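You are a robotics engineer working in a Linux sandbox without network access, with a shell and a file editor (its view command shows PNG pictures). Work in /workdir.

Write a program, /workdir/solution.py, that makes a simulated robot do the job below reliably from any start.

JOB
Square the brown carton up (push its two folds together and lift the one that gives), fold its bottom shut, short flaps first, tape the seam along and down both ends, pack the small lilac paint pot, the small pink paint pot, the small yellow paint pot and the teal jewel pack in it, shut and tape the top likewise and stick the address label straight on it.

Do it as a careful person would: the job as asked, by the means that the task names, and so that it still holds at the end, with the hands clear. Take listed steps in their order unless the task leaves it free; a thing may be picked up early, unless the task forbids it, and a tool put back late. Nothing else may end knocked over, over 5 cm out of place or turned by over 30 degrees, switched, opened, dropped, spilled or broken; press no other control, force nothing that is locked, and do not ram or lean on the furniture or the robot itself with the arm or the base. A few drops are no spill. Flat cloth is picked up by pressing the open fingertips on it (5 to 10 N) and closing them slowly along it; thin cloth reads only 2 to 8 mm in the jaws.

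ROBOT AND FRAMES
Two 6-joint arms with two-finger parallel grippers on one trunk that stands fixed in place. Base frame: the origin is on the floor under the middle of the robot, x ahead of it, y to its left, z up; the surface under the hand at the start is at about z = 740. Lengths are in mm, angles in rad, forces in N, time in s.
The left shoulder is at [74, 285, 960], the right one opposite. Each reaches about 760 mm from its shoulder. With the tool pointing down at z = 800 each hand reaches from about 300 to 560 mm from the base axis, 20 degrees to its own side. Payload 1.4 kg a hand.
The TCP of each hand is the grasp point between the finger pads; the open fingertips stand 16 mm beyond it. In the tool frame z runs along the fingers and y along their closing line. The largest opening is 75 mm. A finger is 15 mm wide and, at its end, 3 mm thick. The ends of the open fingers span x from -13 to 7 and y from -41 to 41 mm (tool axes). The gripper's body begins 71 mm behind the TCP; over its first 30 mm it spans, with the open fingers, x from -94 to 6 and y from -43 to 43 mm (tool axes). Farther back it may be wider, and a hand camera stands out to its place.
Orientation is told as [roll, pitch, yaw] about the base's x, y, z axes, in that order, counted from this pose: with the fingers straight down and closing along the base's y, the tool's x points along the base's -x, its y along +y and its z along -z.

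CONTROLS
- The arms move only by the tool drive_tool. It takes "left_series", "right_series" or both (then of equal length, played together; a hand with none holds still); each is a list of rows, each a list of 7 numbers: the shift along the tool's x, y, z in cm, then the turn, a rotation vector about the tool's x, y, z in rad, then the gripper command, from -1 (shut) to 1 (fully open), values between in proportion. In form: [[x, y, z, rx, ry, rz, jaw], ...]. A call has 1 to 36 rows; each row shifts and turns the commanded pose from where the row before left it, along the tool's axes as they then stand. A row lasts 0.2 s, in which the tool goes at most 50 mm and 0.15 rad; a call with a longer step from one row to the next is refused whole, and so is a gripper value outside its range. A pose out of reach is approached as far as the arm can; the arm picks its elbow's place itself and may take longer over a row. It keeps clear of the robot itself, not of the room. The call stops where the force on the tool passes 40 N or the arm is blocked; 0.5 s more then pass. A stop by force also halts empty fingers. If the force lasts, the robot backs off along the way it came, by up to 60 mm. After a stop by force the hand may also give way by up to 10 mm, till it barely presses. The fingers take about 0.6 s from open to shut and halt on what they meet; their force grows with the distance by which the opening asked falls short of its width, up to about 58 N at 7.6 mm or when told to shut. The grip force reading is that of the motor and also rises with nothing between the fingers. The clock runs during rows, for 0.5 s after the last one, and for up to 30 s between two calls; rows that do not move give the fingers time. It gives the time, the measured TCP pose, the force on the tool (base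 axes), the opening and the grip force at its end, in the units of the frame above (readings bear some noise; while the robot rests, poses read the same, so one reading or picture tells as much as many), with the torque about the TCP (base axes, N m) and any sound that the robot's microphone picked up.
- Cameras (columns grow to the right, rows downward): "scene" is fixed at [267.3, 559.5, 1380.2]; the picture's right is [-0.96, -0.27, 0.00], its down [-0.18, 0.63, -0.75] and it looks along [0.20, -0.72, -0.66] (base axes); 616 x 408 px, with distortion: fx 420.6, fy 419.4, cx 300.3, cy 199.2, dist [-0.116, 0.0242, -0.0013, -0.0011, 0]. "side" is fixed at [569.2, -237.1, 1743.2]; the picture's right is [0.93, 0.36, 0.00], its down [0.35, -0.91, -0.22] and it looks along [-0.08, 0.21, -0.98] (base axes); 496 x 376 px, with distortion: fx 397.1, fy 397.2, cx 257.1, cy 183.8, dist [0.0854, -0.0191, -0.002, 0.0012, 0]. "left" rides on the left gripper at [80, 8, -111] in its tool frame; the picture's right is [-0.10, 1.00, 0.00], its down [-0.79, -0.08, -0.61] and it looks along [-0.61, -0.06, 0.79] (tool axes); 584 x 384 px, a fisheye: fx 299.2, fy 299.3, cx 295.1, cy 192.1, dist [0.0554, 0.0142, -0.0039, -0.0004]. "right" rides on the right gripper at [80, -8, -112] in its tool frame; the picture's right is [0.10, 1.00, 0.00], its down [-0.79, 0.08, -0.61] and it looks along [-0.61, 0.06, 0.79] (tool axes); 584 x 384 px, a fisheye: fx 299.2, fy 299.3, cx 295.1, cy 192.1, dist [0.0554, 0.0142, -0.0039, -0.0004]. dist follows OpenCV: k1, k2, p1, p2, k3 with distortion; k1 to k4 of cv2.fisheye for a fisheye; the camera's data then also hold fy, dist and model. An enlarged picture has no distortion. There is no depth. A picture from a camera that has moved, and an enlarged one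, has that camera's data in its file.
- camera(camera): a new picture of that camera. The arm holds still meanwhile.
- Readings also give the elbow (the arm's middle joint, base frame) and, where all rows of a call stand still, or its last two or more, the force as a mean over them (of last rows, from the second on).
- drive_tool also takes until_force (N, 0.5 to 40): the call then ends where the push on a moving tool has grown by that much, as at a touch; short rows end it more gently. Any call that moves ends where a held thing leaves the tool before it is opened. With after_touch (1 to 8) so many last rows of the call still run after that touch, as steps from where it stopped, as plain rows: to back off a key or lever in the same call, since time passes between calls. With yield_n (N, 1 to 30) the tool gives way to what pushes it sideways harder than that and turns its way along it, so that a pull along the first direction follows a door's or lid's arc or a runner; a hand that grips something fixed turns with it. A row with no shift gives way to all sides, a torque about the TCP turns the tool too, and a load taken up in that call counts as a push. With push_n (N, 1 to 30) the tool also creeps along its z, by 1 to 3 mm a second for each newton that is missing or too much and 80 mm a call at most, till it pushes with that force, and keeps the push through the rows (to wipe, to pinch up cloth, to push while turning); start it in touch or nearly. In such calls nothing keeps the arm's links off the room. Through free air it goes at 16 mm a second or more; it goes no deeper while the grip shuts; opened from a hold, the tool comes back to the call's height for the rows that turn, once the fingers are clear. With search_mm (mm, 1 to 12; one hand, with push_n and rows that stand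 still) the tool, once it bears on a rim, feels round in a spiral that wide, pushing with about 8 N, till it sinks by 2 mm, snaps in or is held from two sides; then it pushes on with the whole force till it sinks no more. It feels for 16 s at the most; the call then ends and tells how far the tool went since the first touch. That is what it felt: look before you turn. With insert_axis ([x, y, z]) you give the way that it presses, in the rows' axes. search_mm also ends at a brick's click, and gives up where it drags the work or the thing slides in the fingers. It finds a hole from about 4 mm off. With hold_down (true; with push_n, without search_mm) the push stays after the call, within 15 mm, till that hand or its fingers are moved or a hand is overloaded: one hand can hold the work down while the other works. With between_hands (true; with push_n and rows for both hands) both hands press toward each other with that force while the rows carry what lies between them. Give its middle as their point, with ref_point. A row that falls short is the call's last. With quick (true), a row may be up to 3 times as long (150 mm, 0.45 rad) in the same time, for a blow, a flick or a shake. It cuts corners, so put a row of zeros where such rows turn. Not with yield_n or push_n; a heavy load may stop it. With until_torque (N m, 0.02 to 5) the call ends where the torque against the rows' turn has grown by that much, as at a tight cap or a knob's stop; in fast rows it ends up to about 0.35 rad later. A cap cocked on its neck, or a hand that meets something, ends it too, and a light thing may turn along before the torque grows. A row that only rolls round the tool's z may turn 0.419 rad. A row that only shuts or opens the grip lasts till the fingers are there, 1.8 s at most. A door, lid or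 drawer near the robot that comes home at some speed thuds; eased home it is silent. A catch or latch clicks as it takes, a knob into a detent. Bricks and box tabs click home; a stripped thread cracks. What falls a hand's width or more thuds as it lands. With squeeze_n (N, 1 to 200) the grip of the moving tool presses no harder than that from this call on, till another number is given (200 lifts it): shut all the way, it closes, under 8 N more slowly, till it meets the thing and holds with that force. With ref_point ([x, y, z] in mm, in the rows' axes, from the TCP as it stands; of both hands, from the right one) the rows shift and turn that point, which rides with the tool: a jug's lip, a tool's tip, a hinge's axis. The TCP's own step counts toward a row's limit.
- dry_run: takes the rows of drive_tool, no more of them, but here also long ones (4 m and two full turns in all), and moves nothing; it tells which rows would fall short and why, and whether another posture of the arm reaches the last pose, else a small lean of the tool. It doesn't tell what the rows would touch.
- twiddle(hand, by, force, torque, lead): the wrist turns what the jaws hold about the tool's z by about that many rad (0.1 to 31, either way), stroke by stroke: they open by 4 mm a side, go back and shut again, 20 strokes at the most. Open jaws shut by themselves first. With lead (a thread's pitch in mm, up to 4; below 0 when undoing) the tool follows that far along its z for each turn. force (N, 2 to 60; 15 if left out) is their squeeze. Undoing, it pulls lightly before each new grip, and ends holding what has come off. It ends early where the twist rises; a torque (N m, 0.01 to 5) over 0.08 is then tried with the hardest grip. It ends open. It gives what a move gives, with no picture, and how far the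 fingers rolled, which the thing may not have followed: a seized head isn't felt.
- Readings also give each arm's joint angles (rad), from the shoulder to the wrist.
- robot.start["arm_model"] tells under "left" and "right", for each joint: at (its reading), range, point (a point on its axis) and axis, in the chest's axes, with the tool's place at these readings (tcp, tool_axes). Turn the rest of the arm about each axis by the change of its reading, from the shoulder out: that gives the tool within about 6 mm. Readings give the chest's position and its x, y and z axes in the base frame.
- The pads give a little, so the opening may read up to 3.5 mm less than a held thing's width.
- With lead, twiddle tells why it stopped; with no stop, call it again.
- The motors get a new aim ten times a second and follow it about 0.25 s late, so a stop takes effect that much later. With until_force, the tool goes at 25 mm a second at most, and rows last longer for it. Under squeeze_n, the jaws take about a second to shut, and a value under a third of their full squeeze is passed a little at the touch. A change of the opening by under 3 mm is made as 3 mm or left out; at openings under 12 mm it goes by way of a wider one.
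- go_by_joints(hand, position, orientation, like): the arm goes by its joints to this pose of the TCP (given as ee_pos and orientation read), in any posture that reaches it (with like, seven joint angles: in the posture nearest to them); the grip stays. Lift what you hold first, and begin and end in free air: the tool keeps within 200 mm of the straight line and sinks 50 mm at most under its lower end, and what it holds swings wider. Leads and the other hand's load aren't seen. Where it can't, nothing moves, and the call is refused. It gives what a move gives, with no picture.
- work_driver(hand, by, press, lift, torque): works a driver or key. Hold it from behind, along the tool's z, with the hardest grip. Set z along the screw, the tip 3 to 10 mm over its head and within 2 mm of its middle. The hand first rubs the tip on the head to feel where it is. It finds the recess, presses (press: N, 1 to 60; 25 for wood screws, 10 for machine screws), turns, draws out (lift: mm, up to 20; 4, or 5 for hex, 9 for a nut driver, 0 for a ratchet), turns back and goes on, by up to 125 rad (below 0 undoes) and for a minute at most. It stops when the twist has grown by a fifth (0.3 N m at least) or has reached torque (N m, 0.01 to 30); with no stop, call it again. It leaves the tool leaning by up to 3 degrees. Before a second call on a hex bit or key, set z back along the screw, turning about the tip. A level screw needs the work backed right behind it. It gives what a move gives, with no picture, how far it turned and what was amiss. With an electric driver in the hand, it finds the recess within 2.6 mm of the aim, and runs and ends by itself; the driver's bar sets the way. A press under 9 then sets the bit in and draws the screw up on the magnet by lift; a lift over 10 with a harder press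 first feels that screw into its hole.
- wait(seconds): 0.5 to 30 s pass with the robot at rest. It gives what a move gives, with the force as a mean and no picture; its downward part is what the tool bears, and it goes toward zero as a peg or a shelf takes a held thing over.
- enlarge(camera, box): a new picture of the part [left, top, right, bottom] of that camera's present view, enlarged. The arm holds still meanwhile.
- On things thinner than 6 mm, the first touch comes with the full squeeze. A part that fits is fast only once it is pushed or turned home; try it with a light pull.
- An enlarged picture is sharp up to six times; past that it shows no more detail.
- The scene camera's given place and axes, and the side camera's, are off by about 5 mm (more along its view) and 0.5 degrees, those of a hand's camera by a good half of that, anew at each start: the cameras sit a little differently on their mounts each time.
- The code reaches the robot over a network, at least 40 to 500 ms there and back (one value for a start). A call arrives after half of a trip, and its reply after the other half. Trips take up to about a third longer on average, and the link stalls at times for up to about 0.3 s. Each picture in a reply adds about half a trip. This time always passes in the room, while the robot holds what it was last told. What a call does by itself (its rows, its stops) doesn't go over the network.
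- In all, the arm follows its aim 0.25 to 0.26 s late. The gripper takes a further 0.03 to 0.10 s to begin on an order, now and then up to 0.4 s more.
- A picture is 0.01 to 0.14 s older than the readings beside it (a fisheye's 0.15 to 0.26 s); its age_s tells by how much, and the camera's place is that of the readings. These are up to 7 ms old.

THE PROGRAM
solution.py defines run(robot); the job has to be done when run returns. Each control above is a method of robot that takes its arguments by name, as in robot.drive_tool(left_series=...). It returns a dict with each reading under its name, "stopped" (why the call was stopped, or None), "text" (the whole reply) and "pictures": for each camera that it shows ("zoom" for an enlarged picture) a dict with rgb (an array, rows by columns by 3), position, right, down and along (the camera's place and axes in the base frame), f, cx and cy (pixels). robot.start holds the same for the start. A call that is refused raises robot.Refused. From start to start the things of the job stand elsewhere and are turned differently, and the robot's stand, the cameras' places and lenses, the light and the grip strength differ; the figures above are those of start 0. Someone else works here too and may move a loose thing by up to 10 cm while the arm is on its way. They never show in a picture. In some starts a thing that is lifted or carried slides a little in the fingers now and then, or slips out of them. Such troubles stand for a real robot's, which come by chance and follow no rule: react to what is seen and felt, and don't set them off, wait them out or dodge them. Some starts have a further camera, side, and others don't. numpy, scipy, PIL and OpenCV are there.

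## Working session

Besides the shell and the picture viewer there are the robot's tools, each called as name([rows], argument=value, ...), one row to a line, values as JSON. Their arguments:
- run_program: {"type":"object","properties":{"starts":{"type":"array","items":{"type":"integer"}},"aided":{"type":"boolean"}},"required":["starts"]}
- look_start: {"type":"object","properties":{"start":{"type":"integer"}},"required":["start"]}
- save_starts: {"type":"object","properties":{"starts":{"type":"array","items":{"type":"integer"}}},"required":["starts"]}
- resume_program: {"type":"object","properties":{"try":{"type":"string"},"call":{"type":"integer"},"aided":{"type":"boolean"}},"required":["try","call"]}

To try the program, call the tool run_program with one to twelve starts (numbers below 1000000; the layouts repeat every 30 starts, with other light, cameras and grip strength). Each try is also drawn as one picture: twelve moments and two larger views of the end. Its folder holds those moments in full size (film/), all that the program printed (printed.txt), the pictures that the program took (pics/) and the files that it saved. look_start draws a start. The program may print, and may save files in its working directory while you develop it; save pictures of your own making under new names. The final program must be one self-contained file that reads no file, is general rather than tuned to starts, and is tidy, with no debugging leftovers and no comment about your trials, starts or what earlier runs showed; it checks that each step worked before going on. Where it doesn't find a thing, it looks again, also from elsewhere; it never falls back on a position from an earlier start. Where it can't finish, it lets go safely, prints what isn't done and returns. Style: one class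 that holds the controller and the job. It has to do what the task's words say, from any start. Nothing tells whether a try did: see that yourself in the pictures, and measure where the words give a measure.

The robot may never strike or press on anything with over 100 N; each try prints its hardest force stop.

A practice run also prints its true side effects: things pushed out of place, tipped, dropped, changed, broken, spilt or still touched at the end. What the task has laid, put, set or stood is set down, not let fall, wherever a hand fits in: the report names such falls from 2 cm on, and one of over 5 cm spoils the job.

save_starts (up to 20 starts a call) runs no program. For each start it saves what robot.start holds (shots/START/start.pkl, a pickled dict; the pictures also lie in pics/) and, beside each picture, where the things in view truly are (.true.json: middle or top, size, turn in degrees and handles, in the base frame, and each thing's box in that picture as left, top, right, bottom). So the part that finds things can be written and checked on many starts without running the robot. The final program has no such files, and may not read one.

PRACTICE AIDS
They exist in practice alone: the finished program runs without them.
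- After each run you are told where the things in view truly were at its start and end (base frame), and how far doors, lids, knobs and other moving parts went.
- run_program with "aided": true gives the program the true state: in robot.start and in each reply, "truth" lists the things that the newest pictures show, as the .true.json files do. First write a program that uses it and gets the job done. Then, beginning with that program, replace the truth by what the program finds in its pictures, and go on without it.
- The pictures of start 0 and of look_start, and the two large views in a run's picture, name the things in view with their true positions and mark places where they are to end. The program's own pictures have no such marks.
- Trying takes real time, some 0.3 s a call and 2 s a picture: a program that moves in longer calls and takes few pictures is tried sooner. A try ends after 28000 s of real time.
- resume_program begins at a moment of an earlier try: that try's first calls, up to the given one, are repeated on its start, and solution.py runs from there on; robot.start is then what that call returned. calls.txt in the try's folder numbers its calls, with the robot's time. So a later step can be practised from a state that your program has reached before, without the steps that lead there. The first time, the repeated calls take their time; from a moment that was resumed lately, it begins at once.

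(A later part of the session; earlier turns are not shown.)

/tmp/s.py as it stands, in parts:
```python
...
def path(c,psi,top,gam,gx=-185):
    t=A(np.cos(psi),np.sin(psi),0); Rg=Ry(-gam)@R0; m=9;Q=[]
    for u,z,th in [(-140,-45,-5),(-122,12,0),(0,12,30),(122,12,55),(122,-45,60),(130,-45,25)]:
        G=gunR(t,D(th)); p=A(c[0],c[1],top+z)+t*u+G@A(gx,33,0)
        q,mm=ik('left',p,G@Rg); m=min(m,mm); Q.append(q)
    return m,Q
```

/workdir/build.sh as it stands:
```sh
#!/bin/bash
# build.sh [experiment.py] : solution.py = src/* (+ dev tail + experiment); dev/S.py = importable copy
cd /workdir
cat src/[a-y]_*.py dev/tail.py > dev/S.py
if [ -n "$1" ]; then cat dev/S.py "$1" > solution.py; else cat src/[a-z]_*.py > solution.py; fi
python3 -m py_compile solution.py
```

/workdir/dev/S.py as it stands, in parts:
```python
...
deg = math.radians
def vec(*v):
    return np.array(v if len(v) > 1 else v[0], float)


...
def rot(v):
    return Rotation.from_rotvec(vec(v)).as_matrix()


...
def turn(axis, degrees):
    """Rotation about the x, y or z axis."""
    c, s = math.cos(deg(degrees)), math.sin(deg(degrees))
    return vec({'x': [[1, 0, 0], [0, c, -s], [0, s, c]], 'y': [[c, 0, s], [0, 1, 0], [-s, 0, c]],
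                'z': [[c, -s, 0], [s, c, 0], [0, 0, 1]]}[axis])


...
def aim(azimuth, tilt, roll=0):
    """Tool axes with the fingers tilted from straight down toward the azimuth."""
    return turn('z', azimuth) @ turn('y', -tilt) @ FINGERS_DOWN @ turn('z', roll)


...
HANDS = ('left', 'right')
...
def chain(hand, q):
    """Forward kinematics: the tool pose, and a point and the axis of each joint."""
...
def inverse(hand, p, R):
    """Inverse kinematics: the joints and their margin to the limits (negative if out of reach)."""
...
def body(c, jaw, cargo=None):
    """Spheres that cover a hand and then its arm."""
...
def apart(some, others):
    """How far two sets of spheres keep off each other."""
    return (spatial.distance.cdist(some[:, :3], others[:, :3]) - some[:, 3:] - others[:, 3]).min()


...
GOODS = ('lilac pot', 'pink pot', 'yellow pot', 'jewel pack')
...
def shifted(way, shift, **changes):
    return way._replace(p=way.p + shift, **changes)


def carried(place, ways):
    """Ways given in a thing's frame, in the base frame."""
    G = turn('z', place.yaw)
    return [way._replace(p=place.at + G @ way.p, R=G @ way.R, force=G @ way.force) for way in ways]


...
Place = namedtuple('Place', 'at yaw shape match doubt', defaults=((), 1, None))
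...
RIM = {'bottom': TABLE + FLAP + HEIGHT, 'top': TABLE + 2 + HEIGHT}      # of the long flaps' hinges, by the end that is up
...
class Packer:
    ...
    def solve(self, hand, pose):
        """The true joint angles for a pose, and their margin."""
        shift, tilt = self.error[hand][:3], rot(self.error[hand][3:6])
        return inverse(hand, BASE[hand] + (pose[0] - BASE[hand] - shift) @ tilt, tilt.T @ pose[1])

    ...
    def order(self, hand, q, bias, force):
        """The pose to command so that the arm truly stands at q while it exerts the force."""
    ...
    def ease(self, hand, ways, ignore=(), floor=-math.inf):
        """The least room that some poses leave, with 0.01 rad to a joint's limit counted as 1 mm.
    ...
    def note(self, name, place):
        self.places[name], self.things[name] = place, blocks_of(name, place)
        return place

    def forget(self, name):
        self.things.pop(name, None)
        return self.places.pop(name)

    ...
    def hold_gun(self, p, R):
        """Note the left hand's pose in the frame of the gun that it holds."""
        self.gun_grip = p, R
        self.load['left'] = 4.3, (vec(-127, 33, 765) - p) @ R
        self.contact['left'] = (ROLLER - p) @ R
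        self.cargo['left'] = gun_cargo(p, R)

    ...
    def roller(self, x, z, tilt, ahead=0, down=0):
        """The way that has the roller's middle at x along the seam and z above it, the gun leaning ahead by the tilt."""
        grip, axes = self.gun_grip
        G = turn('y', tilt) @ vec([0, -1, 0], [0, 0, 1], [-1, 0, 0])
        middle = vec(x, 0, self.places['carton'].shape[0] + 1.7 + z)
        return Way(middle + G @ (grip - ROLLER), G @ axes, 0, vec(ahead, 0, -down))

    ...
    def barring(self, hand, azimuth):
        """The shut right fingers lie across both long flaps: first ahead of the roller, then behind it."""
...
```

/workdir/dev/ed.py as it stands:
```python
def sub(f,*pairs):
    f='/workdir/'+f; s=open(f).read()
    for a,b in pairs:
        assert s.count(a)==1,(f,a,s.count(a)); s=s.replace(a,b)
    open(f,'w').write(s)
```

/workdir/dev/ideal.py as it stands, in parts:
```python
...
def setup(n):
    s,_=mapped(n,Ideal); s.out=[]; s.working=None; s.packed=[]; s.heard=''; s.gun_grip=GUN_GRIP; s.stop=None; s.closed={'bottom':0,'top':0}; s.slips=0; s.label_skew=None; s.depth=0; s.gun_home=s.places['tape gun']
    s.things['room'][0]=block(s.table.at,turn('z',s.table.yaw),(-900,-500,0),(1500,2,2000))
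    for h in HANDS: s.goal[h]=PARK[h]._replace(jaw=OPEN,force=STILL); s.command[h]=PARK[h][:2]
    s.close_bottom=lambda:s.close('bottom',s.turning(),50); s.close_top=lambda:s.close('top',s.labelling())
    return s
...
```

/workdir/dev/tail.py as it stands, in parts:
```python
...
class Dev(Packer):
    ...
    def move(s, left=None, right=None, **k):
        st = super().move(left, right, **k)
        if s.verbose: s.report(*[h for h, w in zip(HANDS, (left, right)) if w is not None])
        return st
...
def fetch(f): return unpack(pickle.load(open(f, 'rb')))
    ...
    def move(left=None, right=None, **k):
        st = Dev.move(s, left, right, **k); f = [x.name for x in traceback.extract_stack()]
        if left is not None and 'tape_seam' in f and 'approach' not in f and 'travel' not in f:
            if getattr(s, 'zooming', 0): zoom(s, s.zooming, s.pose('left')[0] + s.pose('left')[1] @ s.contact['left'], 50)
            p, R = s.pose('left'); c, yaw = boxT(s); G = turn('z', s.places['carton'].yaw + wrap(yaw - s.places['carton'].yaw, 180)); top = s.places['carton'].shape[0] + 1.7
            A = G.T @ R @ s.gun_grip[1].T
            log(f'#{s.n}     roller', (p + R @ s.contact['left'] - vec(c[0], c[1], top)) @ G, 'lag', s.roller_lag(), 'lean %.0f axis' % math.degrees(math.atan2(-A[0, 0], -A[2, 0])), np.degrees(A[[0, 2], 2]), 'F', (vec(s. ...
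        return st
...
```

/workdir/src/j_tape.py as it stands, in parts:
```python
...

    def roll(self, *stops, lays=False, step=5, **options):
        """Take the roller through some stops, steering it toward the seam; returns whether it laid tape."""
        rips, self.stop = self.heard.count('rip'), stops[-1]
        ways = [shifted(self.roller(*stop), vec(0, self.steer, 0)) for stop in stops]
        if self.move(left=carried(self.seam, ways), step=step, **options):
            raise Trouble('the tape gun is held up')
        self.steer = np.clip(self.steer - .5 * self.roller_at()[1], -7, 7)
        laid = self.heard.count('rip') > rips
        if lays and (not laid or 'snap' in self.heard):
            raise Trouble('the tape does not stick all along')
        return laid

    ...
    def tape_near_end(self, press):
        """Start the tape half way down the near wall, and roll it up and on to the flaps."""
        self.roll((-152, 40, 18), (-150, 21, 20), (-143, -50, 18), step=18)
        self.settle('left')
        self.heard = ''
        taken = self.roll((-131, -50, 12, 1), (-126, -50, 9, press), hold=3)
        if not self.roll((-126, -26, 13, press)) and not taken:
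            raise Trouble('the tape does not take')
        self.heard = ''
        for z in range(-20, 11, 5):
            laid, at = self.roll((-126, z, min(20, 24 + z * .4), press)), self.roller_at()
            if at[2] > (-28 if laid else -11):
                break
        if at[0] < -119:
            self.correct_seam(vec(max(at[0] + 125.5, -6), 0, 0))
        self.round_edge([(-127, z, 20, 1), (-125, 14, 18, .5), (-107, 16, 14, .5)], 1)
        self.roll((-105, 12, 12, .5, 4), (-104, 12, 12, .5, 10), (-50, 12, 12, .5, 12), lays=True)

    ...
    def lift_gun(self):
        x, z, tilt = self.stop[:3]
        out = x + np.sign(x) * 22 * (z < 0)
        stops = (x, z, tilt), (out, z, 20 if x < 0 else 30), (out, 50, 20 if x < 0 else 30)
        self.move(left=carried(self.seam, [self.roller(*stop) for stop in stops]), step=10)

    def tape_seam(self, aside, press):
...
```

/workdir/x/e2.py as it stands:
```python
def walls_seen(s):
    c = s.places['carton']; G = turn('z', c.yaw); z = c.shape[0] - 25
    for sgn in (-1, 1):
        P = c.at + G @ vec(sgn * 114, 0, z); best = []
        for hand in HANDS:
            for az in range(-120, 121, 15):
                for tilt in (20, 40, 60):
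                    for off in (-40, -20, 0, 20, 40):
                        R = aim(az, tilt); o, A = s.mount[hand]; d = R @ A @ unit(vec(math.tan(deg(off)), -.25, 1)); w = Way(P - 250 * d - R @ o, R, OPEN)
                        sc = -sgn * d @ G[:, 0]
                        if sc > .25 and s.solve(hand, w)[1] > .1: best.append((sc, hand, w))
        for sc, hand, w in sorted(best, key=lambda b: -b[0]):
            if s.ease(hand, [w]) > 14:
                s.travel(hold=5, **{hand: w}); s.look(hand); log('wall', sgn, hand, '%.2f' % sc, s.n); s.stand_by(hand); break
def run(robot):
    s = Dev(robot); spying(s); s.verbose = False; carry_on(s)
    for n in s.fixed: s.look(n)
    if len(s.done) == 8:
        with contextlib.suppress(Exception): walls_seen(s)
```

```bash
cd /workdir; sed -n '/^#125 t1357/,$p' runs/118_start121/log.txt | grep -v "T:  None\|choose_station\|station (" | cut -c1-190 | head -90
```

```text
#125 t1357 >>>> fetch_gun
#125 t1357 >>>>> grasp_gun
#129   saw tape gun (419 407 67°)  m0.78
#130   leg 1 l err [-9.  1. -1.] F [0. 0. 2.] w55 
#134   leg 2 l err [-8.  2. -2.] F [-0. -1.  2.] w55 
#141   grip [-197.2   35.8  753.3] turned [ 0.2 -5.9 -1. ]
#141 t1377 >>> tape_seam 0 6
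#145   saw carton (403 3 26°) [843.  89.  46.  90.  51.  86.] m0.89
#146   leg 1 r err [-5. -1. -1.] F [1. 1. 2.] w0 
#149   leg 2 r err [-11.   2.  -1.] F [-1. -0. 21.] w0 
#154 note: None left hand out of reach, approached as far as the arm can: row 8 (row 8: the arm would meet the other arm; short by 13.0 mm and 0.017 rad)
#155     roll [-143.  -50.   18.] at [-150.   13.    3.] lean 19  
#156 note: None left hand out of reach, approached as far as the arm can: row 9 (row 9: the arm would meet the other arm; short by 8.0 mm and 0.0 rad)
!! tape pass failed: the tape gun is held up
#162 t1407 >>> ready_gun
#165   grip [-196.9   33.2  752.3] turned [ 0.2 -6.2 -0.7]
#165 t1411 >>> tape_seam -4 7
#169   saw carton (404 -2 25°) [843.  90.  51.  90.  54.  90.] m0.91
#170   leg 1 r err [-3. -1. -2.] F [1. 0. 2.] w0 
#173   leg 2 r err [-15.   5.  -1.] F [-2. -0. 21.] w0 
#178 note: None left hand out of reach, approached as far as the arm can: row 8 (row 8: the arm would meet the other arm; short by 17.0 mm and 0.017 rad)
#179     roll [-143.  -50.   18.] at [-150.   11.    8.] lean 20  
#180 note: None left hand out of reach, approached as far as the arm can: row 9 (row 9: the arm would meet the other arm; short by 10.0 mm and 0.0 rad)
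!! tape pass failed: the tape gun is held up
#186 t1440 >>> ready_gun
#189   grip [-196.7   31.9  750.8] turned [ 0.2 -6.8 -0.1]
#189 t1443 >>> tape_seam 5 7
#193   saw carton (404 -3 25°) [843.  90.  51.  90.  54.  90.] m0.90
#194   leg 1 r err [-5.  0. -1.] F [0. 0. 2.] w0 
#197   leg 2 r err [-12.   6.  -0.] F [-3.  0. 21.] w0 
#202     roll [-143.  -50.   18.] at [-146.    9.  -57.] lean 18  
#205     roll [-126.  -50.    9.    7.] at [-124.   -4.  -52.] lean 9 rip 
#206     roll [-126.  -26.   13.    7.] at [-122.   -0.  -34.] lean 13 snap, rip KeyError('brown carton front top flap')
#208     roll [-126.  -20.   16.    7.] at [-123.    0.  -27.] lean 16  
#209     roll [-126.  -15.   18.    7.] at [-123.    0.  -22.] lean 17  
#210     roll [-126.  -10.   20.    7.] at [-122.   -1.  -14.] lean 19 rip 
#211     roll [-107.    16.    14.     0.5] at [-98.  -9.  20.] lean 13  
#212     roll [-50.   12.   12.    0.5  12. ] at [-50.  -5.  17.] lean 11 rip, rip KeyError('brown carton front top flap')
#215     roll [-8.  12.  22.   0.5 12. ] at [ 2. -2. 17.] lean 20 rip, rip 
#216     roll [34.  12.  36.   0.5 12. ] at [40. -2. 16.] lean 34 rip, rip 
#217     roll [76.  12.  46.   0.5 12. ] at [83. -1. 15.] lean 43 rip KeyError('brown carton front top flap')
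#220     roll [92.  12.  46.   0.5  9. ] at [96. -1. 15.] lean 44 rip 
#221     roll [96.  12.  46.   0.5  9. ] at [101.   0.  15.] lean 44  
#222     roll [135. -13.  58.] at [137.   6.  -9.] lean 56  
#225     roll [125. -13.  58.  -7.] at [126.   5. -19.] lean 59 rip 
#226     roll [125. -35.  58.  -7.] at [125.   4. -20.] lean 60  KeyError('brown carton front top flap')
#228     roll [125. -52.  58.  -7.] at [125.   2. -34.] lean 60 rip 
#229     roll [125. -56.  58.  -7.] at [125.   1. -37.] lean 60  
#230     roll [125. -60.  58.  -7.] at [125.   0. -38.] lean 60  
#231     roll [125. -64.  58.  -7.] at [125.  -1. -42.] lean 60  
#232     roll [125. -68.  58.  -7.] at [125.  -1. -43.] lean 60  
#233     roll [125. -72.  58.  -7.] at [124.  -2. -48.] lean 60 snap, rip 
#234     roll [132. -69.  25.  -7.] at [130.  -6. -46.] lean 26  
#235     roll [132.  -69.   25.   -8.4] at [124.  -2. -45.] lean 27 snap, rip 
#236     roll [132.  -69.   25.   -9.8] at [118.  -1. -42.] lean 29 snap, rip 
#237 note: None heard: snap
#239 t1549 >> lay_gun (422 407 67°)
#246 t1564 >> inspect carton
#252   saw carton (400 -4 23°) [843.  88.  86.  90.  86.  89.] m0.82
== saved shut top at call 252 t 1570.4
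#252 t1570 > stick_label
#252 t1570 >> peel
#258   saw label (558 -362 30°)  m0.70
#259   leg 1 r err [ 1. -2. -1.] F [-2. -0.  3.] w30 
#263   leg 2 r err [ 3. -3.  5.] F [-3. -0.  3.] w30 
#268   leg 3 r err [ 1.  0. -1.] F [-1. -1. -3.] w0 
#277   saw carton (399 -5 24°) [843.  89.  89.  90.  84.  89.] m0.73
#279   leg 1 r err [3. 1. 7.] F [-0. -0.  5.] w0 
#283   leg 1 l err [ 3. -3.  7.] F [-0.  1. 10.] w0 
#285   leg 2 r err [-1. -0. -0.] F [ 2.  4. -1.] w14 
#291   leg 2 l err [-1.  2. -6.] F [-1.  1. -3.] w0 
#292 t1667 >> inspect carton
#298   saw carton (398 -3 23°) [843.  89.  86.  90.  84.  89.] m0.83
== saved stick on at call 302 t 1675.4
#302 t1675 > return_gun
#302 t1675 >> inspect tape gun
#307   saw tape gun (426 415 67°)  m0.89
#307 t1680 >> swing_gun (536 259 15°)
#307 t1680 >>> grasp_gun
#312   saw tape gun (423 417 67°)  m0.73
#313   leg 1 l err [-7.  2. -3.] F [-1. -0.  1.] w55 
#317   leg 2 l err [-8.  1.  2.] F [-2. -2.  8.] w55 
#323 t1704 >>> lay_gun (536 259 15°)
#334   saw tape gun (548 257 15°)  m0.66
#334 t1713 >> inspect tape gun
#339   saw tape gun (545 257 15°)  m0.90
== saved put back at call 339 t 1717.0
#339 t1717 > withdraw
```

```bash
cd /workdir/v; export OMP_NUM_THREADS=1; sed -n 44,56p ../dev/tail.py | cut -c1-200; cat > t_gap.py <<'E'
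import sys; sys.path.insert(0,'../dev')
from ideal import *
s=setup(1); s.forget('blank'); [s.forget(g) for g in GOODS]; s.forget('tape gun')
d=fetch('../runs/118_start121/st_252.pkl'); s.error=d['error']
def cmd(h,w): return inverse(h,*s.order(h,s.solve(h,w)[0],np.zeros(6),w.force))[0]
for rim in (RIM['top'],RIM['bottom']):
  for at,yaw in (((403,3),26),((400,20),28),((400,20),34),((425,20),22)):
    c=s.note('carton',Place(vec(*at,0),yaw,(rim,90,47,90,47,90)))
    for pitch in (3,-6):
        s.hold_gun(vec(-197,33,759.5 if pitch>0 else 752),turn('y',pitch)@aim(180,0) if 0 else rot(vec(0,deg(pitch),0))@aim(180,0)); row=[]
        L=carried(c,[s.roller(*t) for t in ((-150,21,20),(-143,-15,19),(-143,-50,18),(-126,-50,9,6.5),(-126,-26,13,6.5),(-104,12,12,.5,10),(-50,12,12,.5,12))])
        for az in (64,68,73,81,90,98):
            legs=[carried(c,l) for l in s.barring('right',az)]; rb=body(chain('right',cmd('right',legs[2][-1])),0)
            g=[apart(body(chain('left',cmd('left',w)),22),rb) for w in L]
            row.append('%d:%3.0f@%d e%3.0f'%(az,min(g),np.argmin(g),s.ease('right',sum(legs,[]),('carton','table',*HANDS))))
        print(int(rim),at,yaw,pitch,' | '.join(row))
E
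python3 t_gap.py
```

```text
    if isinstance(x, (list, tuple)): return type(x)(unpack(v) for v in x)
    return x
def keep(name, x): pickle.dump(pack(x), open(name + '.pkl', 'wb'))
def fetch(f): return unpack(pickle.load(open(f, 'rb')))
def resume(robot, run=None, n=0):
    s = Dev.__new__(Dev); s.robot = robot; s.reply = robot.start
    s.contact = dict.fromkeys(HANDS, 10 * UP); s.cargo = dict.fromkeys(HANDS); s.things = {}; s.adrift = set()
    if run: s.restore(run, n); return s
    shots, s.mount, s.T, s.fixed = fetch('/workdir/runs/040_start24/shots.pkl'); s.error, s.clear = fetch('/workdir/v/err24.pkl')
    s.command, s.bias, s.load, s.n = {}, {}, dict.fromkeys(HANDS), n; s.goal = {h: Way(jaw=robot.start[h + '_width']) for h in HANDS}
    for h in HANDS:
        s.call('go_by_joints', hand=h, position=s.reply[h + '_ee_pos'], orientation=s.reply[h + '_orientation'])
    for h in HANDS: s.adopt(h)
843 (403, 3) 26 3 64: 46@0 e 14 | 68: 49@0 e  7 | 73: 52@0 e  3 | 81: 54@0 e-166 | 90: 67@2 e-211 | 98: 71@5 e-219
843 (403, 3) 26 -6 64: 35@0 e 14 | 68: 38@0 e  7 | 73: 41@0 e  3 | 81: 44@0 e-166 | 90: 56@2 e-211 | 98: 61@2 e-219
843 (400, 20) 28 3 64: 47@0 e 15 | 68: 50@0 e  8 | 73: 53@0 e  3 | 81: 55@0 e-172 | 90: 68@2 e-211 | 98: 73@2 e-220
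843 (400, 20) 28 -6 64: 36@0 e 15 | 68: 39@0 e  8 | 73: 42@0 e  3 | 81: 45@0 e-172 | 90: 56@2 e-211 | 98: 62@2 e-220
843 (400, 20) 34 3 64: 37@0 e  5 | 68: 39@0 e  3 | 73: 41@0 e-154 | 81: 39@1 e-204 | 90: 62@5 e-217 | 98: 61@5 e-223
843 (400, 20) 34 -6 64: 25@0 e  5 | 68: 27@0 e  3 | 73: 29@0 e-154 | 81: 28@1 e-204 | 90: 52@2 e-217 | 98: 52@2 e-223
843 (425, 20) 22 3 64: 59@0 e 20 | 68: 63@0 e 18 | 73: 66@0 e  9 | 81: 69@0 e-106 | 90: 69@1 e-201 | 98: 82@2 e-216
843 (425, 20) 22 -6 64: 49@0 e 20 | 68: 52@0 e 18 | 73: 56@0 e  9 | 81: 59@0 e-106 | 90: 59@1 e-201 | 98: 71@2 e-216
917 (403, 3) 26 3 64: 62@1 e 14 | 68: 63@1 e  7 | 73: 64@1 e  3 | 81: 65@1 e-197 | 90: 78@5 e-225 | 98: 83@5 e-235
917 (403, 3) 26 -6 64: 53@1 e 14 | 68: 54@1 e  7 | 73: 55@1 e  3 | 81: 56@1 e-197 | 90: 76@5 e-225 | 98: 81@5 e-235
917 (400, 20) 28 3 64: 64@1 e 15 | 68: 65@1 e  8 | 73: 66@1 e  3 | 81: 67@1 e-193 | 90: 81@5 e-224 | 98: 86@5 e-234
917 (400, 20) 28 -6 64: 55@1 e 15 | 68: 56@1 e  8 | 73: 57@1 e  3 | 81: 57@1 e-193 | 90: 79@5 e-224 | 98: 84@5 e-234
917 (400, 20) 34 3 64: 54@2 e  5 | 68: 54@2 e  3 | 73: 54@2 e-154 | 81: 44@2 e-217 | 90: 75@5 e-234 | 98: 75@5 e-236
917 (400, 20) 34 -6 64: 44@2 e  5 | 68: 44@2 e  3 | 73: 44@2 e-154 | 81: 34@2 e-217 | 90: 73@5 e-234 | 98: 73@5 e-236
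917 (425, 20) 22 3 64: 78@1 e 26 | 68: 79@1 e 18 | 73: 80@1 e  9 | 81: 81@1 e-107 | 90: 74@2 e-214 | 98:101@5 e-231
917 (425, 20) 22 -6 64: 69@1 e 26 | 68: 70@1 e 18 | 73: 71@1 e  9 | 81: 72@1 e-107 | 90: 64@2 e-214 | 98: 97@2 e-231
```

```bash
cd /workdir/v; export OMP_NUM_THREADS=1; cat > t_gap2.py <<'E'
import sys; sys.path.insert(0,'../dev')
from ideal import *
s=setup(1); s.forget('blank'); [s.forget(g) for g in GOODS]; s.forget('tape gun')
d=fetch('../runs/118_start121/st_252.pkl'); s.error=d['error']
def cmd(h,w): return inverse(h,*s.order(h,s.solve(h,w)[0],np.zeros(6),w.force))[0]
for rim in (RIM['top'],RIM['bottom']):
  for at,yaw in (((403,3),26),((400,20),34)):
    c=s.note('carton',Place(vec(*at,0),yaw,(rim,90,47,90,47,90)))
    s.hold_gun(vec(-197,33,752),rot(vec(0,deg(-6),0))@aim(180,0))
    rb=body(chain('right',cmd('right',carried(c,s.barring('right',64)[2])[-1])),0)
    def prof(stops):
        L=carried(c,[shifted(s.roller(*t[1:]),vec(0,t[0],0)) for t in stops])
        return [round(apart(body(chain('left',cmd('left',w)),22),rb)) for w in L], round(s.ease('left',L,('carton','table',*HANDS)))
    down=((-152,40,18),(-150,21,20),(-148,3,19.5),(-146.5,-15,19),(-145,-32,18.5),(-143,-50,18))
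    print(int(rim),at,yaw,'down',prof([(0,*t) for t in down]),'aside',prof([(y,*t) for y,t in zip((28,22,16.5,11,5.5,0),down)]))
    print('   up',prof([(0,*t) for t in ((-126,-50,9,6.5),(-126,-26,13,6.5),(-126,-15,18,6.5),(-126,-5,20,6.5),(-127,0,20,1),(-125,14,18,.5),(-107,16,14,.5),(-104,12,12,.5,10),(-50,12,12,.5,12))]))
E
python3 t_gap2.py
```

```text
843 (403, 3) 26 down ([38, 35, 35, 37, 42, 45], 24) aside ([64, 56, 51, 47, 47, 45], 24)
   up ([54, 56, 67, 71, 46, 41, 43, 73, 100], 23)
843 (400, 20) 34 down ([29, 25, 24, 26, 30, 33], 32) aside ([54, 45, 39, 35, 34, 33], 32)
   up ([49, 55, 67, 72, 41, 36, 39, 65, 96], 32)
917 (403, 3) 26 down ([57, 54, 51, 51, 53, 55], 57) aside ([80, 73, 66, 61, 58, 55], 57)
   up ([75, 84, 97, 103, 71, 66, 70, 79, 107], 59)
917 (400, 20) 34 down ([53, 49, 45, 43, 44, 44], 59) aside ([73, 65, 57, 51, 48, 44], 59)
   up ([70, 82, 96, 102, 67, 63, 68, 70, 101], 59)
```

```bash
cd /workdir; export OMP_NUM_THREADS=1; python3 - <<'E'
import sys; sys.path.insert(0,'dev')
from ed import sub
sub('src/j_tape.py',("def roll(self, *stops, lays=False, step=5, **options):","def roll(self, *stops, lays=False, step=5, aside=(), **options):"),
("        ways = [shifted(self.roller(*stop), vec(0, self.steer, 0)) for stop in stops]\n",
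 "        ways = [shifted(self.roller(*stop), vec(0, self.steer + y, 0)) for stop, y in itertools.zip_longest(stops, aside, fillvalue=0)]\n"),
("(-143, -50, 18), step=18)","(-145, -35, 18), (-143, -50, 18), step=18, aside=(26, 20, 4))"),
('''"""Start the tape half way down the near wall, and roll it up and on to the flaps."""''','''"""Come down clear of the right arm, start the tape half way down the near wall, and roll it up and on to the flaps."""'''),
("""        stops = (x, z, tilt), (out, z, 20 if x < 0 else 30), (out, 50, 20 if x < 0 else 30)
        self.move(left=carried(self.seam, [self.roller(*stop) for stop in stops]), step=10)
""","""        lean_out, aside = (20, 25) if x < 0 else (30, 0)
        ways = self.roller(x, z, tilt), self.roller(out, z, lean_out), shifted(self.roller(out, 50, lean_out), vec(0, aside, 0))
        self.move(left=carried(self.seam, ways), step=10)
"""))
E
grep -n "def _roll\|Dev.roll\b" dev/tail.py | cut -c1-200; ./build.sh; cd v; timeout 500 python3 ../dev/ideal.py 15 1 2>&1 | cut -c1-700; python3 plan.py 15 12
```

```text
185:def _roll(s, *stops, **k):
198:Dev.roll = _roll
== 15: sim 496 cpu 18: erect(450 220 117°)14 via(285 412 117°) cpu5;  !watch r:room-26; reloc yellow(490 130>490 130); reloc lilac(525 216>525 216); reloc jewel(616 121>616 121); erect(450 220 117°)14 cpu5; reloc yellow(490 130>490 130); reloc lilac(525 216>525 216); reloc jewel(616 121>616 121);  !slide_blank[3] l:cmdchest-9 l:chest-13 r:yellow pot-4; reloc yellow(490 130>490 130); reloc lilac(525 216>525 216); reloc jewel(616 121>616 121); reloc yellow(490 130>490 130); reloc lilac(525 216>525 216); reloc jewel(616 121>616 121);  !stand_by l:blank-11; FAILED close_bottom Trouble('there is no room on the table to work on the carton') [('set_up', 1899), ('position',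 1670), ('choose_station',
== 1: sim 1156 cpu 35: erect(400 -19 87°)13 cpu12; reloc pink(356 -227>300 -440); horts(400 3 90°)14; longs(400 3 22°)14; 0.9; h_gun(383 415 70°)14; pack(380 -57 35°)14; pack(380 -57 52°)14; 0.4; 0.9; horts(500 3 85°)14;  !fold_shorts[4] l:cmdarm-1 r:cmdarm-1; longs(400 3 22°)14; 0.8
```

View /workdir/v/a.png

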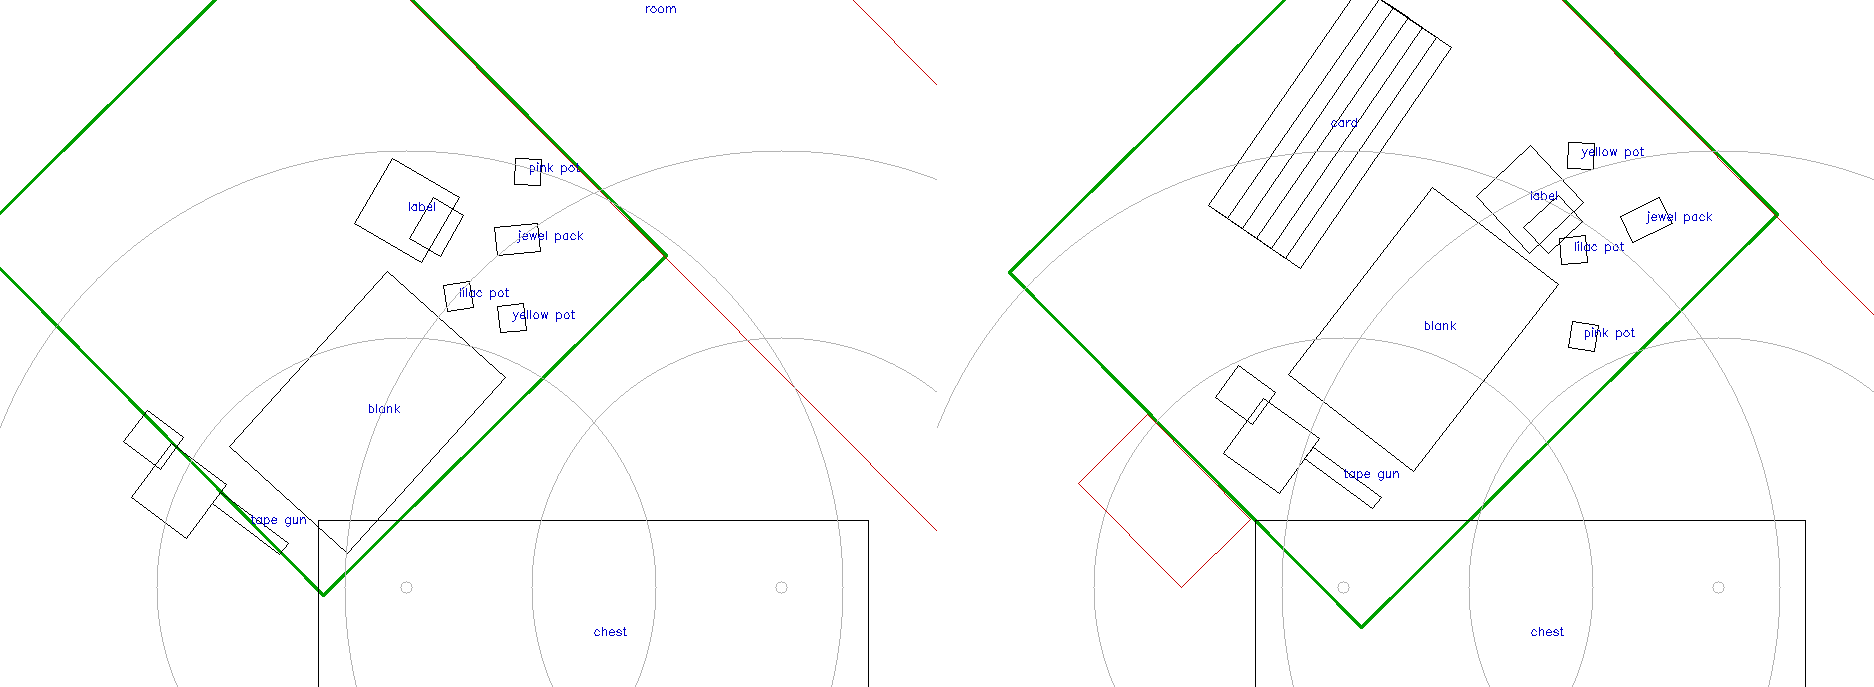

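```bash
cd /workdir; export OMP_NUM_THREADS=1; sed -n 185,198p dev/tail.py | cut -c1-200; ./build.sh x/e2.py
```

```text
def _roll(s, *stops, **k):
    h = len(s.heard)
    try: return Packer.roll(s, *stops, **k)
    finally:
        A = turn('z', s.seam.yaw).T @ s.pose('left')[1] @ s.gun_grip[1].T
        if s.verbose is not None: log(f'#{s.n}     roll', vec(stops[-1]), 'at', s.roller_at().round(), 'lean %.0f' % math.degrees(math.atan2(-A[0, 0], -A[2, 0])), s.heard[h:].replace('heard: ', ''), t
def true_roller(s):
    try:
        heard = s.heard; s.call('camera', camera='scene'); s.heard = heard; T = s.fresh; end = 'top' if s.places['carton'].shape[0] < 880 else 'bottom'
        a, b = (vec(s.T[f'brown carton {w} {end} flap']['centre']) for w in ('front', 'back')); Y = s.seam.yaw + wrap(s.T['brown carton']['yaw'] + 90 * (abs(wrap(s.T['brown carton']['yaw'] - s.seam.ya
        n = heading(Y + 90); g = T['red tape gun']; c, h = vec(g['centre']), vec(g['handles'][0]); m = (a + b) / 2
        return 'TRUE y %.1f z %.0f roll %.1f seamerr %.1f yaw %.1f' % ((c - m) @ n - 1.52 * (h - c) @ n, g['foot_top_z'][0] + 12 - m[2] - 1.7, (h - c) @ n, (s.seam.at - m) @ n, s.seam.yaw - Y)
    except Exception as e: return repr(e)
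Dev.roll = _roll
```

run_program(starts=[125,126,127,128,129,130,131,132,133,134,136,137], aided=false)

```text
start 125: the program ran to its end; ended at 1363 s after 948 calls; force stops 0; side effects: none; picture: runs/119_start125/film.png
truly, at the start (base frame, mm): brown carton middle [497.0, 46.0, 742.0], turned -98.0 degrees; small lilac paint pot middle [520.0, -411.0, 759.0], turned -120.0 degrees; brown carton inside top [453.0, 53.0, 818.0], turned -98.0 degrees; small pink paint pot middle [468.0, -244.0, 759.0], turned -13.0 degrees; small yellow paint pot middle [339.0, -269.0, 759.0], turned -89.0 degrees; teal jewel pack middle [257.0, -114.0, 753.0], turned 6.0 degrees; address label middle [554.0, -297.0, 815.0], turned -83.0 degrees; brown carton front bottom flap middle [409.0, 59.0, 742.0], turned to 0.0 degrees (shut 90.0, open 0.0); brown carton back bottom flap middle [387.0, -89.0, 751.0], turned to 0.0 degrees (shut 90.0, open 0.0); brown carton left bottom flap middle [418.0, 93.0, 748.0], turned to 0.0 degrees (shut 90.0, open 0.0); brown carton right bottom flap middle [386.0, -124.0, 744.0], turned to -0.0 degrees (shut 90.0, open 0.0); brown carton right wall middle [470.0, -137.0, 744.0], turned to 2.0 degrees (shut 90.0, open 0.0); label feeder middle [580.0, -294.0, 777.0], turned -83.0 degrees; brown carton back wall middle [475.0, -102.0, 751.0], turned to 178.0 degrees (shut 90.0, open 0.0); brown carton left wall middle [502.0, 81.0, 748.0], turned to 2.0 degrees (shut 90.0, open 0.0); brown carton back top flap middle [563.0, -115.0, 751.0], turned to 0.0 degrees (shut 90.0, open 0.0)
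truly, at the end (base frame, mm): brown carton middle [427.0, -71.0, 792.0], turned -158.0 degrees; address label middle [413.0, -28.0, 845.0], turned -68.0 degrees; red tape gun middle [481.0, 325.0, 769.0], turned 7.0 degrees; brown carton back wall middle [365.0, 70.0, 792.0], turned to 91.4 degrees (shut 90.0, open 0.0); brown carton right top flap middle [328.0, -28.0, 839.0], turned to 90.8 degrees (shut 90.0, open 0.0); brown carton right wall middle [293.0, -43.0, 792.0], turned to 88.6 degrees (shut 90.0, open 0.0); brown carton back top flap middle [380.0, 35.0, 843.0], turned to 90.3 degrees (shut 90.0, open 0.0); brown carton front top flap middle [412.0, -36.0, 843.0], turned to 90.3 degrees (shut 90.0, open 0.0)
truly, parts that move: brown carton front bottom flap turns from 90 (shut) to 0 (open) degrees: 0 at the start, -0.1 to 90.4 on the way, 90 at the end; brown carton back bottom flap turns from 90 (shut) to 0 (open) degrees: 0 at the start, 0 to 90.4 on the way, 90 at the end; brown carton left bottom flap turns from 90 (shut) to 0 (open) degrees: 0 at the start, 0 to 166.8 on the way, 89.7 at the end; brown carton right bottom flap turns from 90 (shut) to 0 (open) degrees: -0 at the start, -0 to 161.6 on the way, 89.7 at the end; brown carton right wall turns from 90 (shut) to 0 (open) degrees: 2 at the start, 2 to 135 on the way, 88.6 at the end; brown carton back wall turns from 90 (shut) to 0 (open) degrees: 178 at the start, 45 to 178 on the way, 91.4 at the end; brown carton left wall turns from 90 (shut) to 0 (open) degrees: 2 at the start, 2 to 135 on the way, 88.6 at the end; brown carton back top flap turns from 90 (shut) to 0 (open) degrees: 0 at the start, -1.8 to 90.4 on the way, 90.3 at the end
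The parcel is packed, taped and labelled.

start 126: the program ran to its end; ended at 1528 s after 926 calls; force stops 0; side effects: none; picture: runs/119_start126/film.png
truly, at the start (base frame, mm): brown carton middle [415.0, 189.0, 742.0], turned -31.0 degrees; small lilac paint pot middle [619.0, -125.0, 759.0], turned 147.0 degrees; brown carton inside top [392.0, 151.0, 818.0], turned -31.0 degrees; small pink paint pot middle [710.0, -63.0, 759.0], turned 49.0 degrees; small yellow paint pot middle [661.0, -215.0, 759.0], turned -105.0 degrees; teal jewel pack middle [533.0, -152.0, 753.0], turned 50.0 degrees; address label middle [735.0, 49.0, 815.0], turned -63.0 degrees; brown carton left wall middle [385.0, 207.0, 748.0], turned to 2.0 degrees (shut 90.0, open 0.0); brown carton left bottom flap middle [341.0, 134.0, 748.0], turned to 0.0 degrees (shut 90.0, open 0.0); brown carton front bottom flap middle [370.0, 113.0, 742.0], turned to 0.0 degrees (shut 90.0, open 0.0); brown carton left top flap middle [428.0, 280.0, 748.0], turned to 0.0 degrees (shut 90.0, open 0.0); brown carton front top flap middle [461.0, 265.0, 742.0], turned to 0.0 degrees (shut 90.0, open 0.0); red tape gun middle [274.0, 373.0, 769.0], turned 53.0 degrees; brown carton back wall middle [544.0, 112.0, 751.0], turned to 178.0 degrees (shut 90.0, open 0.0); brown carton back bottom flap middle [498.0, 36.0, 751.0], turned to 0.0 degrees (shut 90.0, open 0.0); brown carton back top flap middle [589.0, 189.0, 751.0], turned to 0.0 degrees (shut 90.0, open 0.0)
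truly, at the end (base frame, mm): brown carton middle [456.0, -37.0, 792.0], turned -157.0 degrees; address label middle [442.0, 7.0, 845.0], turned -68.0 degrees; red tape gun middle [277.0, 378.0, 769.0], turned 52.0 degrees; folded teal t-shirt middle [189.0, 607.0, 771.0], turned -44.0 degrees; folded teal t-shirt middle [193.0, 617.0, 750.0], turned -46.0 degrees; brown carton back wall middle [393.0, 103.0, 792.0], turned to 91.7 degrees (shut 90.0, open 0.0); brown carton back top flap middle [408.0, 68.0, 843.0], turned to 90.3 degrees (shut 90.0, open 0.0); brown carton right top flap middle [356.0, 6.0, 839.0], turned to 90.0 degrees (shut 90.0, open 0.0); brown carton right wall middle [321.0, -10.0, 792.0], turned to 88.3 degrees (shut 90.0, open 0.0)
truly, parts that move: brown carton left wall turns from 90 (shut) to 0 (open) degrees: 2 at the start, 2 to 135 on the way, 88.3 at the end; brown carton left bottom flap turns from 90 (shut) to 0 (open) degrees: 0 at the start, 0 to 164.1 on the way, 89.7 at the end; brown carton front bottom flap turns from 90 (shut) to 0 (open) degrees: 0 at the start, -0.6 to 90.5 on the way, 90 at the end; brown carton left top flap turns from 90 (shut) to 0 (open) degrees: 0 at the start, -1.6 to 165 on the way, 93.7 at the end; brown carton front top flap turns from 90 (shut) to 0 (open) degrees: 0 at the start, 0 to 90.4 on the way, 90.3 at the end; brown carton back wall turns from 90 (shut) to 0 (open) degrees: 178 at the start, 45 to 178 on the way, 91.7 at the end; brown carton back bottom flap turns from 90 (shut) to 0 (open) degrees: 0 at the start, 0 to 90.4 on the way, 90 at the end; brown carton back top flap turns from 90 (shut) to 0 (open) degrees: 0 at the start, -0.9 to 90.4 on the way, 90.3 at the end
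The parcel is packed, taped and labelled.

start 127: the program ran to its end; ended at 1606 s after 966 calls; force stops 0; side effects: none; picture: runs/119_start127/film.png
truly, at the start (base frame, mm): brown carton middle [493.0, 55.0, 742.0], turned -90.0 degrees; small lilac paint pot middle [398.0, -348.0, 759.0], turned 105.0 degrees; brown carton inside top [448.0, 55.0, 818.0], turned -90.0 degrees; small pink paint pot middle [651.0, -298.0, 759.0], turned -106.0 degrees; small yellow paint pot middle [520.0, -483.0, 759.0], turned -19.0 degrees; teal jewel pack middle [346.0, -465.0, 753.0], turned 157.0 degrees; address label middle [510.0, -283.0, 815.0], turned -84.0 degrees; brown carton front bottom flap middle [404.0, 55.0, 742.0], turned to 0.0 degrees (shut 90.0, open 0.0); label feeder middle [536.0, -281.0, 777.0], turned -84.0 degrees; brown carton back bottom flap middle [404.0, -95.0, 751.0], turned to 0.0 degrees (shut 90.0, open 0.0); brown carton left bottom flap middle [408.0, 90.0, 748.0], turned to 0.0 degrees (shut 90.0, open 0.0); brown carton right bottom flap middle [408.0, -130.0, 744.0], turned to -0.0 degrees (shut 90.0, open 0.0); brown carton left wall middle [493.0, 90.0, 748.0], turned to 2.0 degrees (shut 90.0, open 0.0); brown carton back wall middle [493.0, -95.0, 751.0], turned to 178.0 degrees (shut 90.0, open 0.0); brown carton left top flap middle [578.0, 90.0, 748.0], turned to 0.0 degrees (shut 90.0, open 0.0); brown carton front top flap middle [582.0, 55.0, 742.0], turned to 0.0 degrees (shut 90.0, open 0.0)
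truly, at the end (base frame, mm): brown carton middle [440.0, -83.0, 792.0], turned -164.0 degrees; address label middle [430.0, -38.0, 845.0], turned -73.0 degrees; label feeder middle [536.0, -281.0, 777.0], turned -84.0 degrees; brown carton right top flap middle [347.0, -30.0, 839.0], turned to 90.7 degrees (shut 90.0, open 0.0); brown carton right wall middle [311.0, -41.0, 792.0], turned to 89.3 degrees (shut 90.0, open 0.0); brown carton back wall middle [396.0, 64.0, 792.0], turned to 90.7 degrees (shut 90.0, open 0.0); brown carton front top flap middle [429.0, -47.0, 843.0], turned to 90.2 degrees (shut 90.0, open 0.0); brown carton back top flap middle [406.0, 27.0, 843.0], turned to 90.2 degrees (shut 90.0, open 0.0); red tape gun middle [544.0, 266.0, 769.0], turned 8.0 degrees
truly, parts that move: brown carton front bottom flap turns from 90 (shut) to 0 (open) degrees: 0 at the start, -0.1 to 90.5 on the way, 90 at the end; brown carton back bottom flap turns from 90 (shut) to 0 (open) degrees: 0 at the start, 0 to 90.5 on the way, 90 at the end; brown carton left bottom flap turns from 90 (shut) to 0 (open) degrees: 0 at the start, 0 to 165.3 on the way, 89.7 at the end; brown carton right bottom flap turns from 90 (shut) to 0 (open) degrees: -0 at the start, -0 to 167.1 on the way, 89.7 at the end; brown carton left wall turns from 90 (shut) to 0 (open) degrees: 2 at the start, 2 to 135 on the way, 89.3 at the end; brown carton back wall turns from 90 (shut) to 0 (open) degrees: 178 at the start, 45 to 178 on the way, 90.7 at the end; brown carton left top flap turns from 90 (shut) to 0 (open) degrees: 0 at the start, -0.8 to 134.3 on the way, 89.9 at the end; brown carton front top flap turns from 90 (shut) to 0 (open) degrees: 0 at the start, -0.5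 to 90.3 on the way, 90.2 at the end
The parcel is packed, taped and labelled.

start 128: the program ran to its end; ended at 1441 s after 925 calls; force stops 0; side effects: none; picture: runs/119_start128/film.png
truly, at the start (base frame, mm): brown carton middle [425.0, 34.0, 742.0], turned -79.0 degrees; small lilac paint pot middle [389.0, -259.0, 759.0], turned 164.0 degrees; brown carton inside top [382.0, 25.0, 818.0], turned -79.0 degrees; small pink paint pot middle [260.0, -297.0, 759.0], turned 79.0 degrees; small yellow paint pot middle [266.0, -145.0, 759.0], turned -57.0 degrees; teal jewel pack middle [436.0, -356.0, 753.0], turned 71.0 degrees; address label middle [537.0, -324.0, 815.0], turned -97.0 degrees; brown carton left bottom flap middle [335.0, 52.0, 748.0], turned to 0.0 degrees (shut 90.0, open 0.0); brown carton front bottom flap middle [338.0, 16.0, 742.0], turned to 0.0 degrees (shut 90.0, open 0.0); brown carton left wall middle [419.0, 68.0, 748.0], turned to 2.0 degrees (shut 90.0, open 0.0); brown carton back bottom flap middle [367.0, -131.0, 751.0], turned to 0.0 degrees (shut 90.0, open 0.0); brown carton back wall middle [455.0, -113.0, 751.0], turned to 178.0 degrees (shut 90.0, open 0.0); label feeder middle [563.0, -327.0, 777.0], turned -97.0 degrees; brown carton left top flap middle [502.0, 85.0, 748.0], turned to 0.0 degrees (shut 90.0, open 0.0); brown carton front top flap middle [513.0, 51.0, 742.0], turned to 0.0 degrees (shut 90.0, open 0.0); brown carton back top flap middle [542.0, -96.0, 751.0], turned to 0.0 degrees (shut 90.0, open 0.0)
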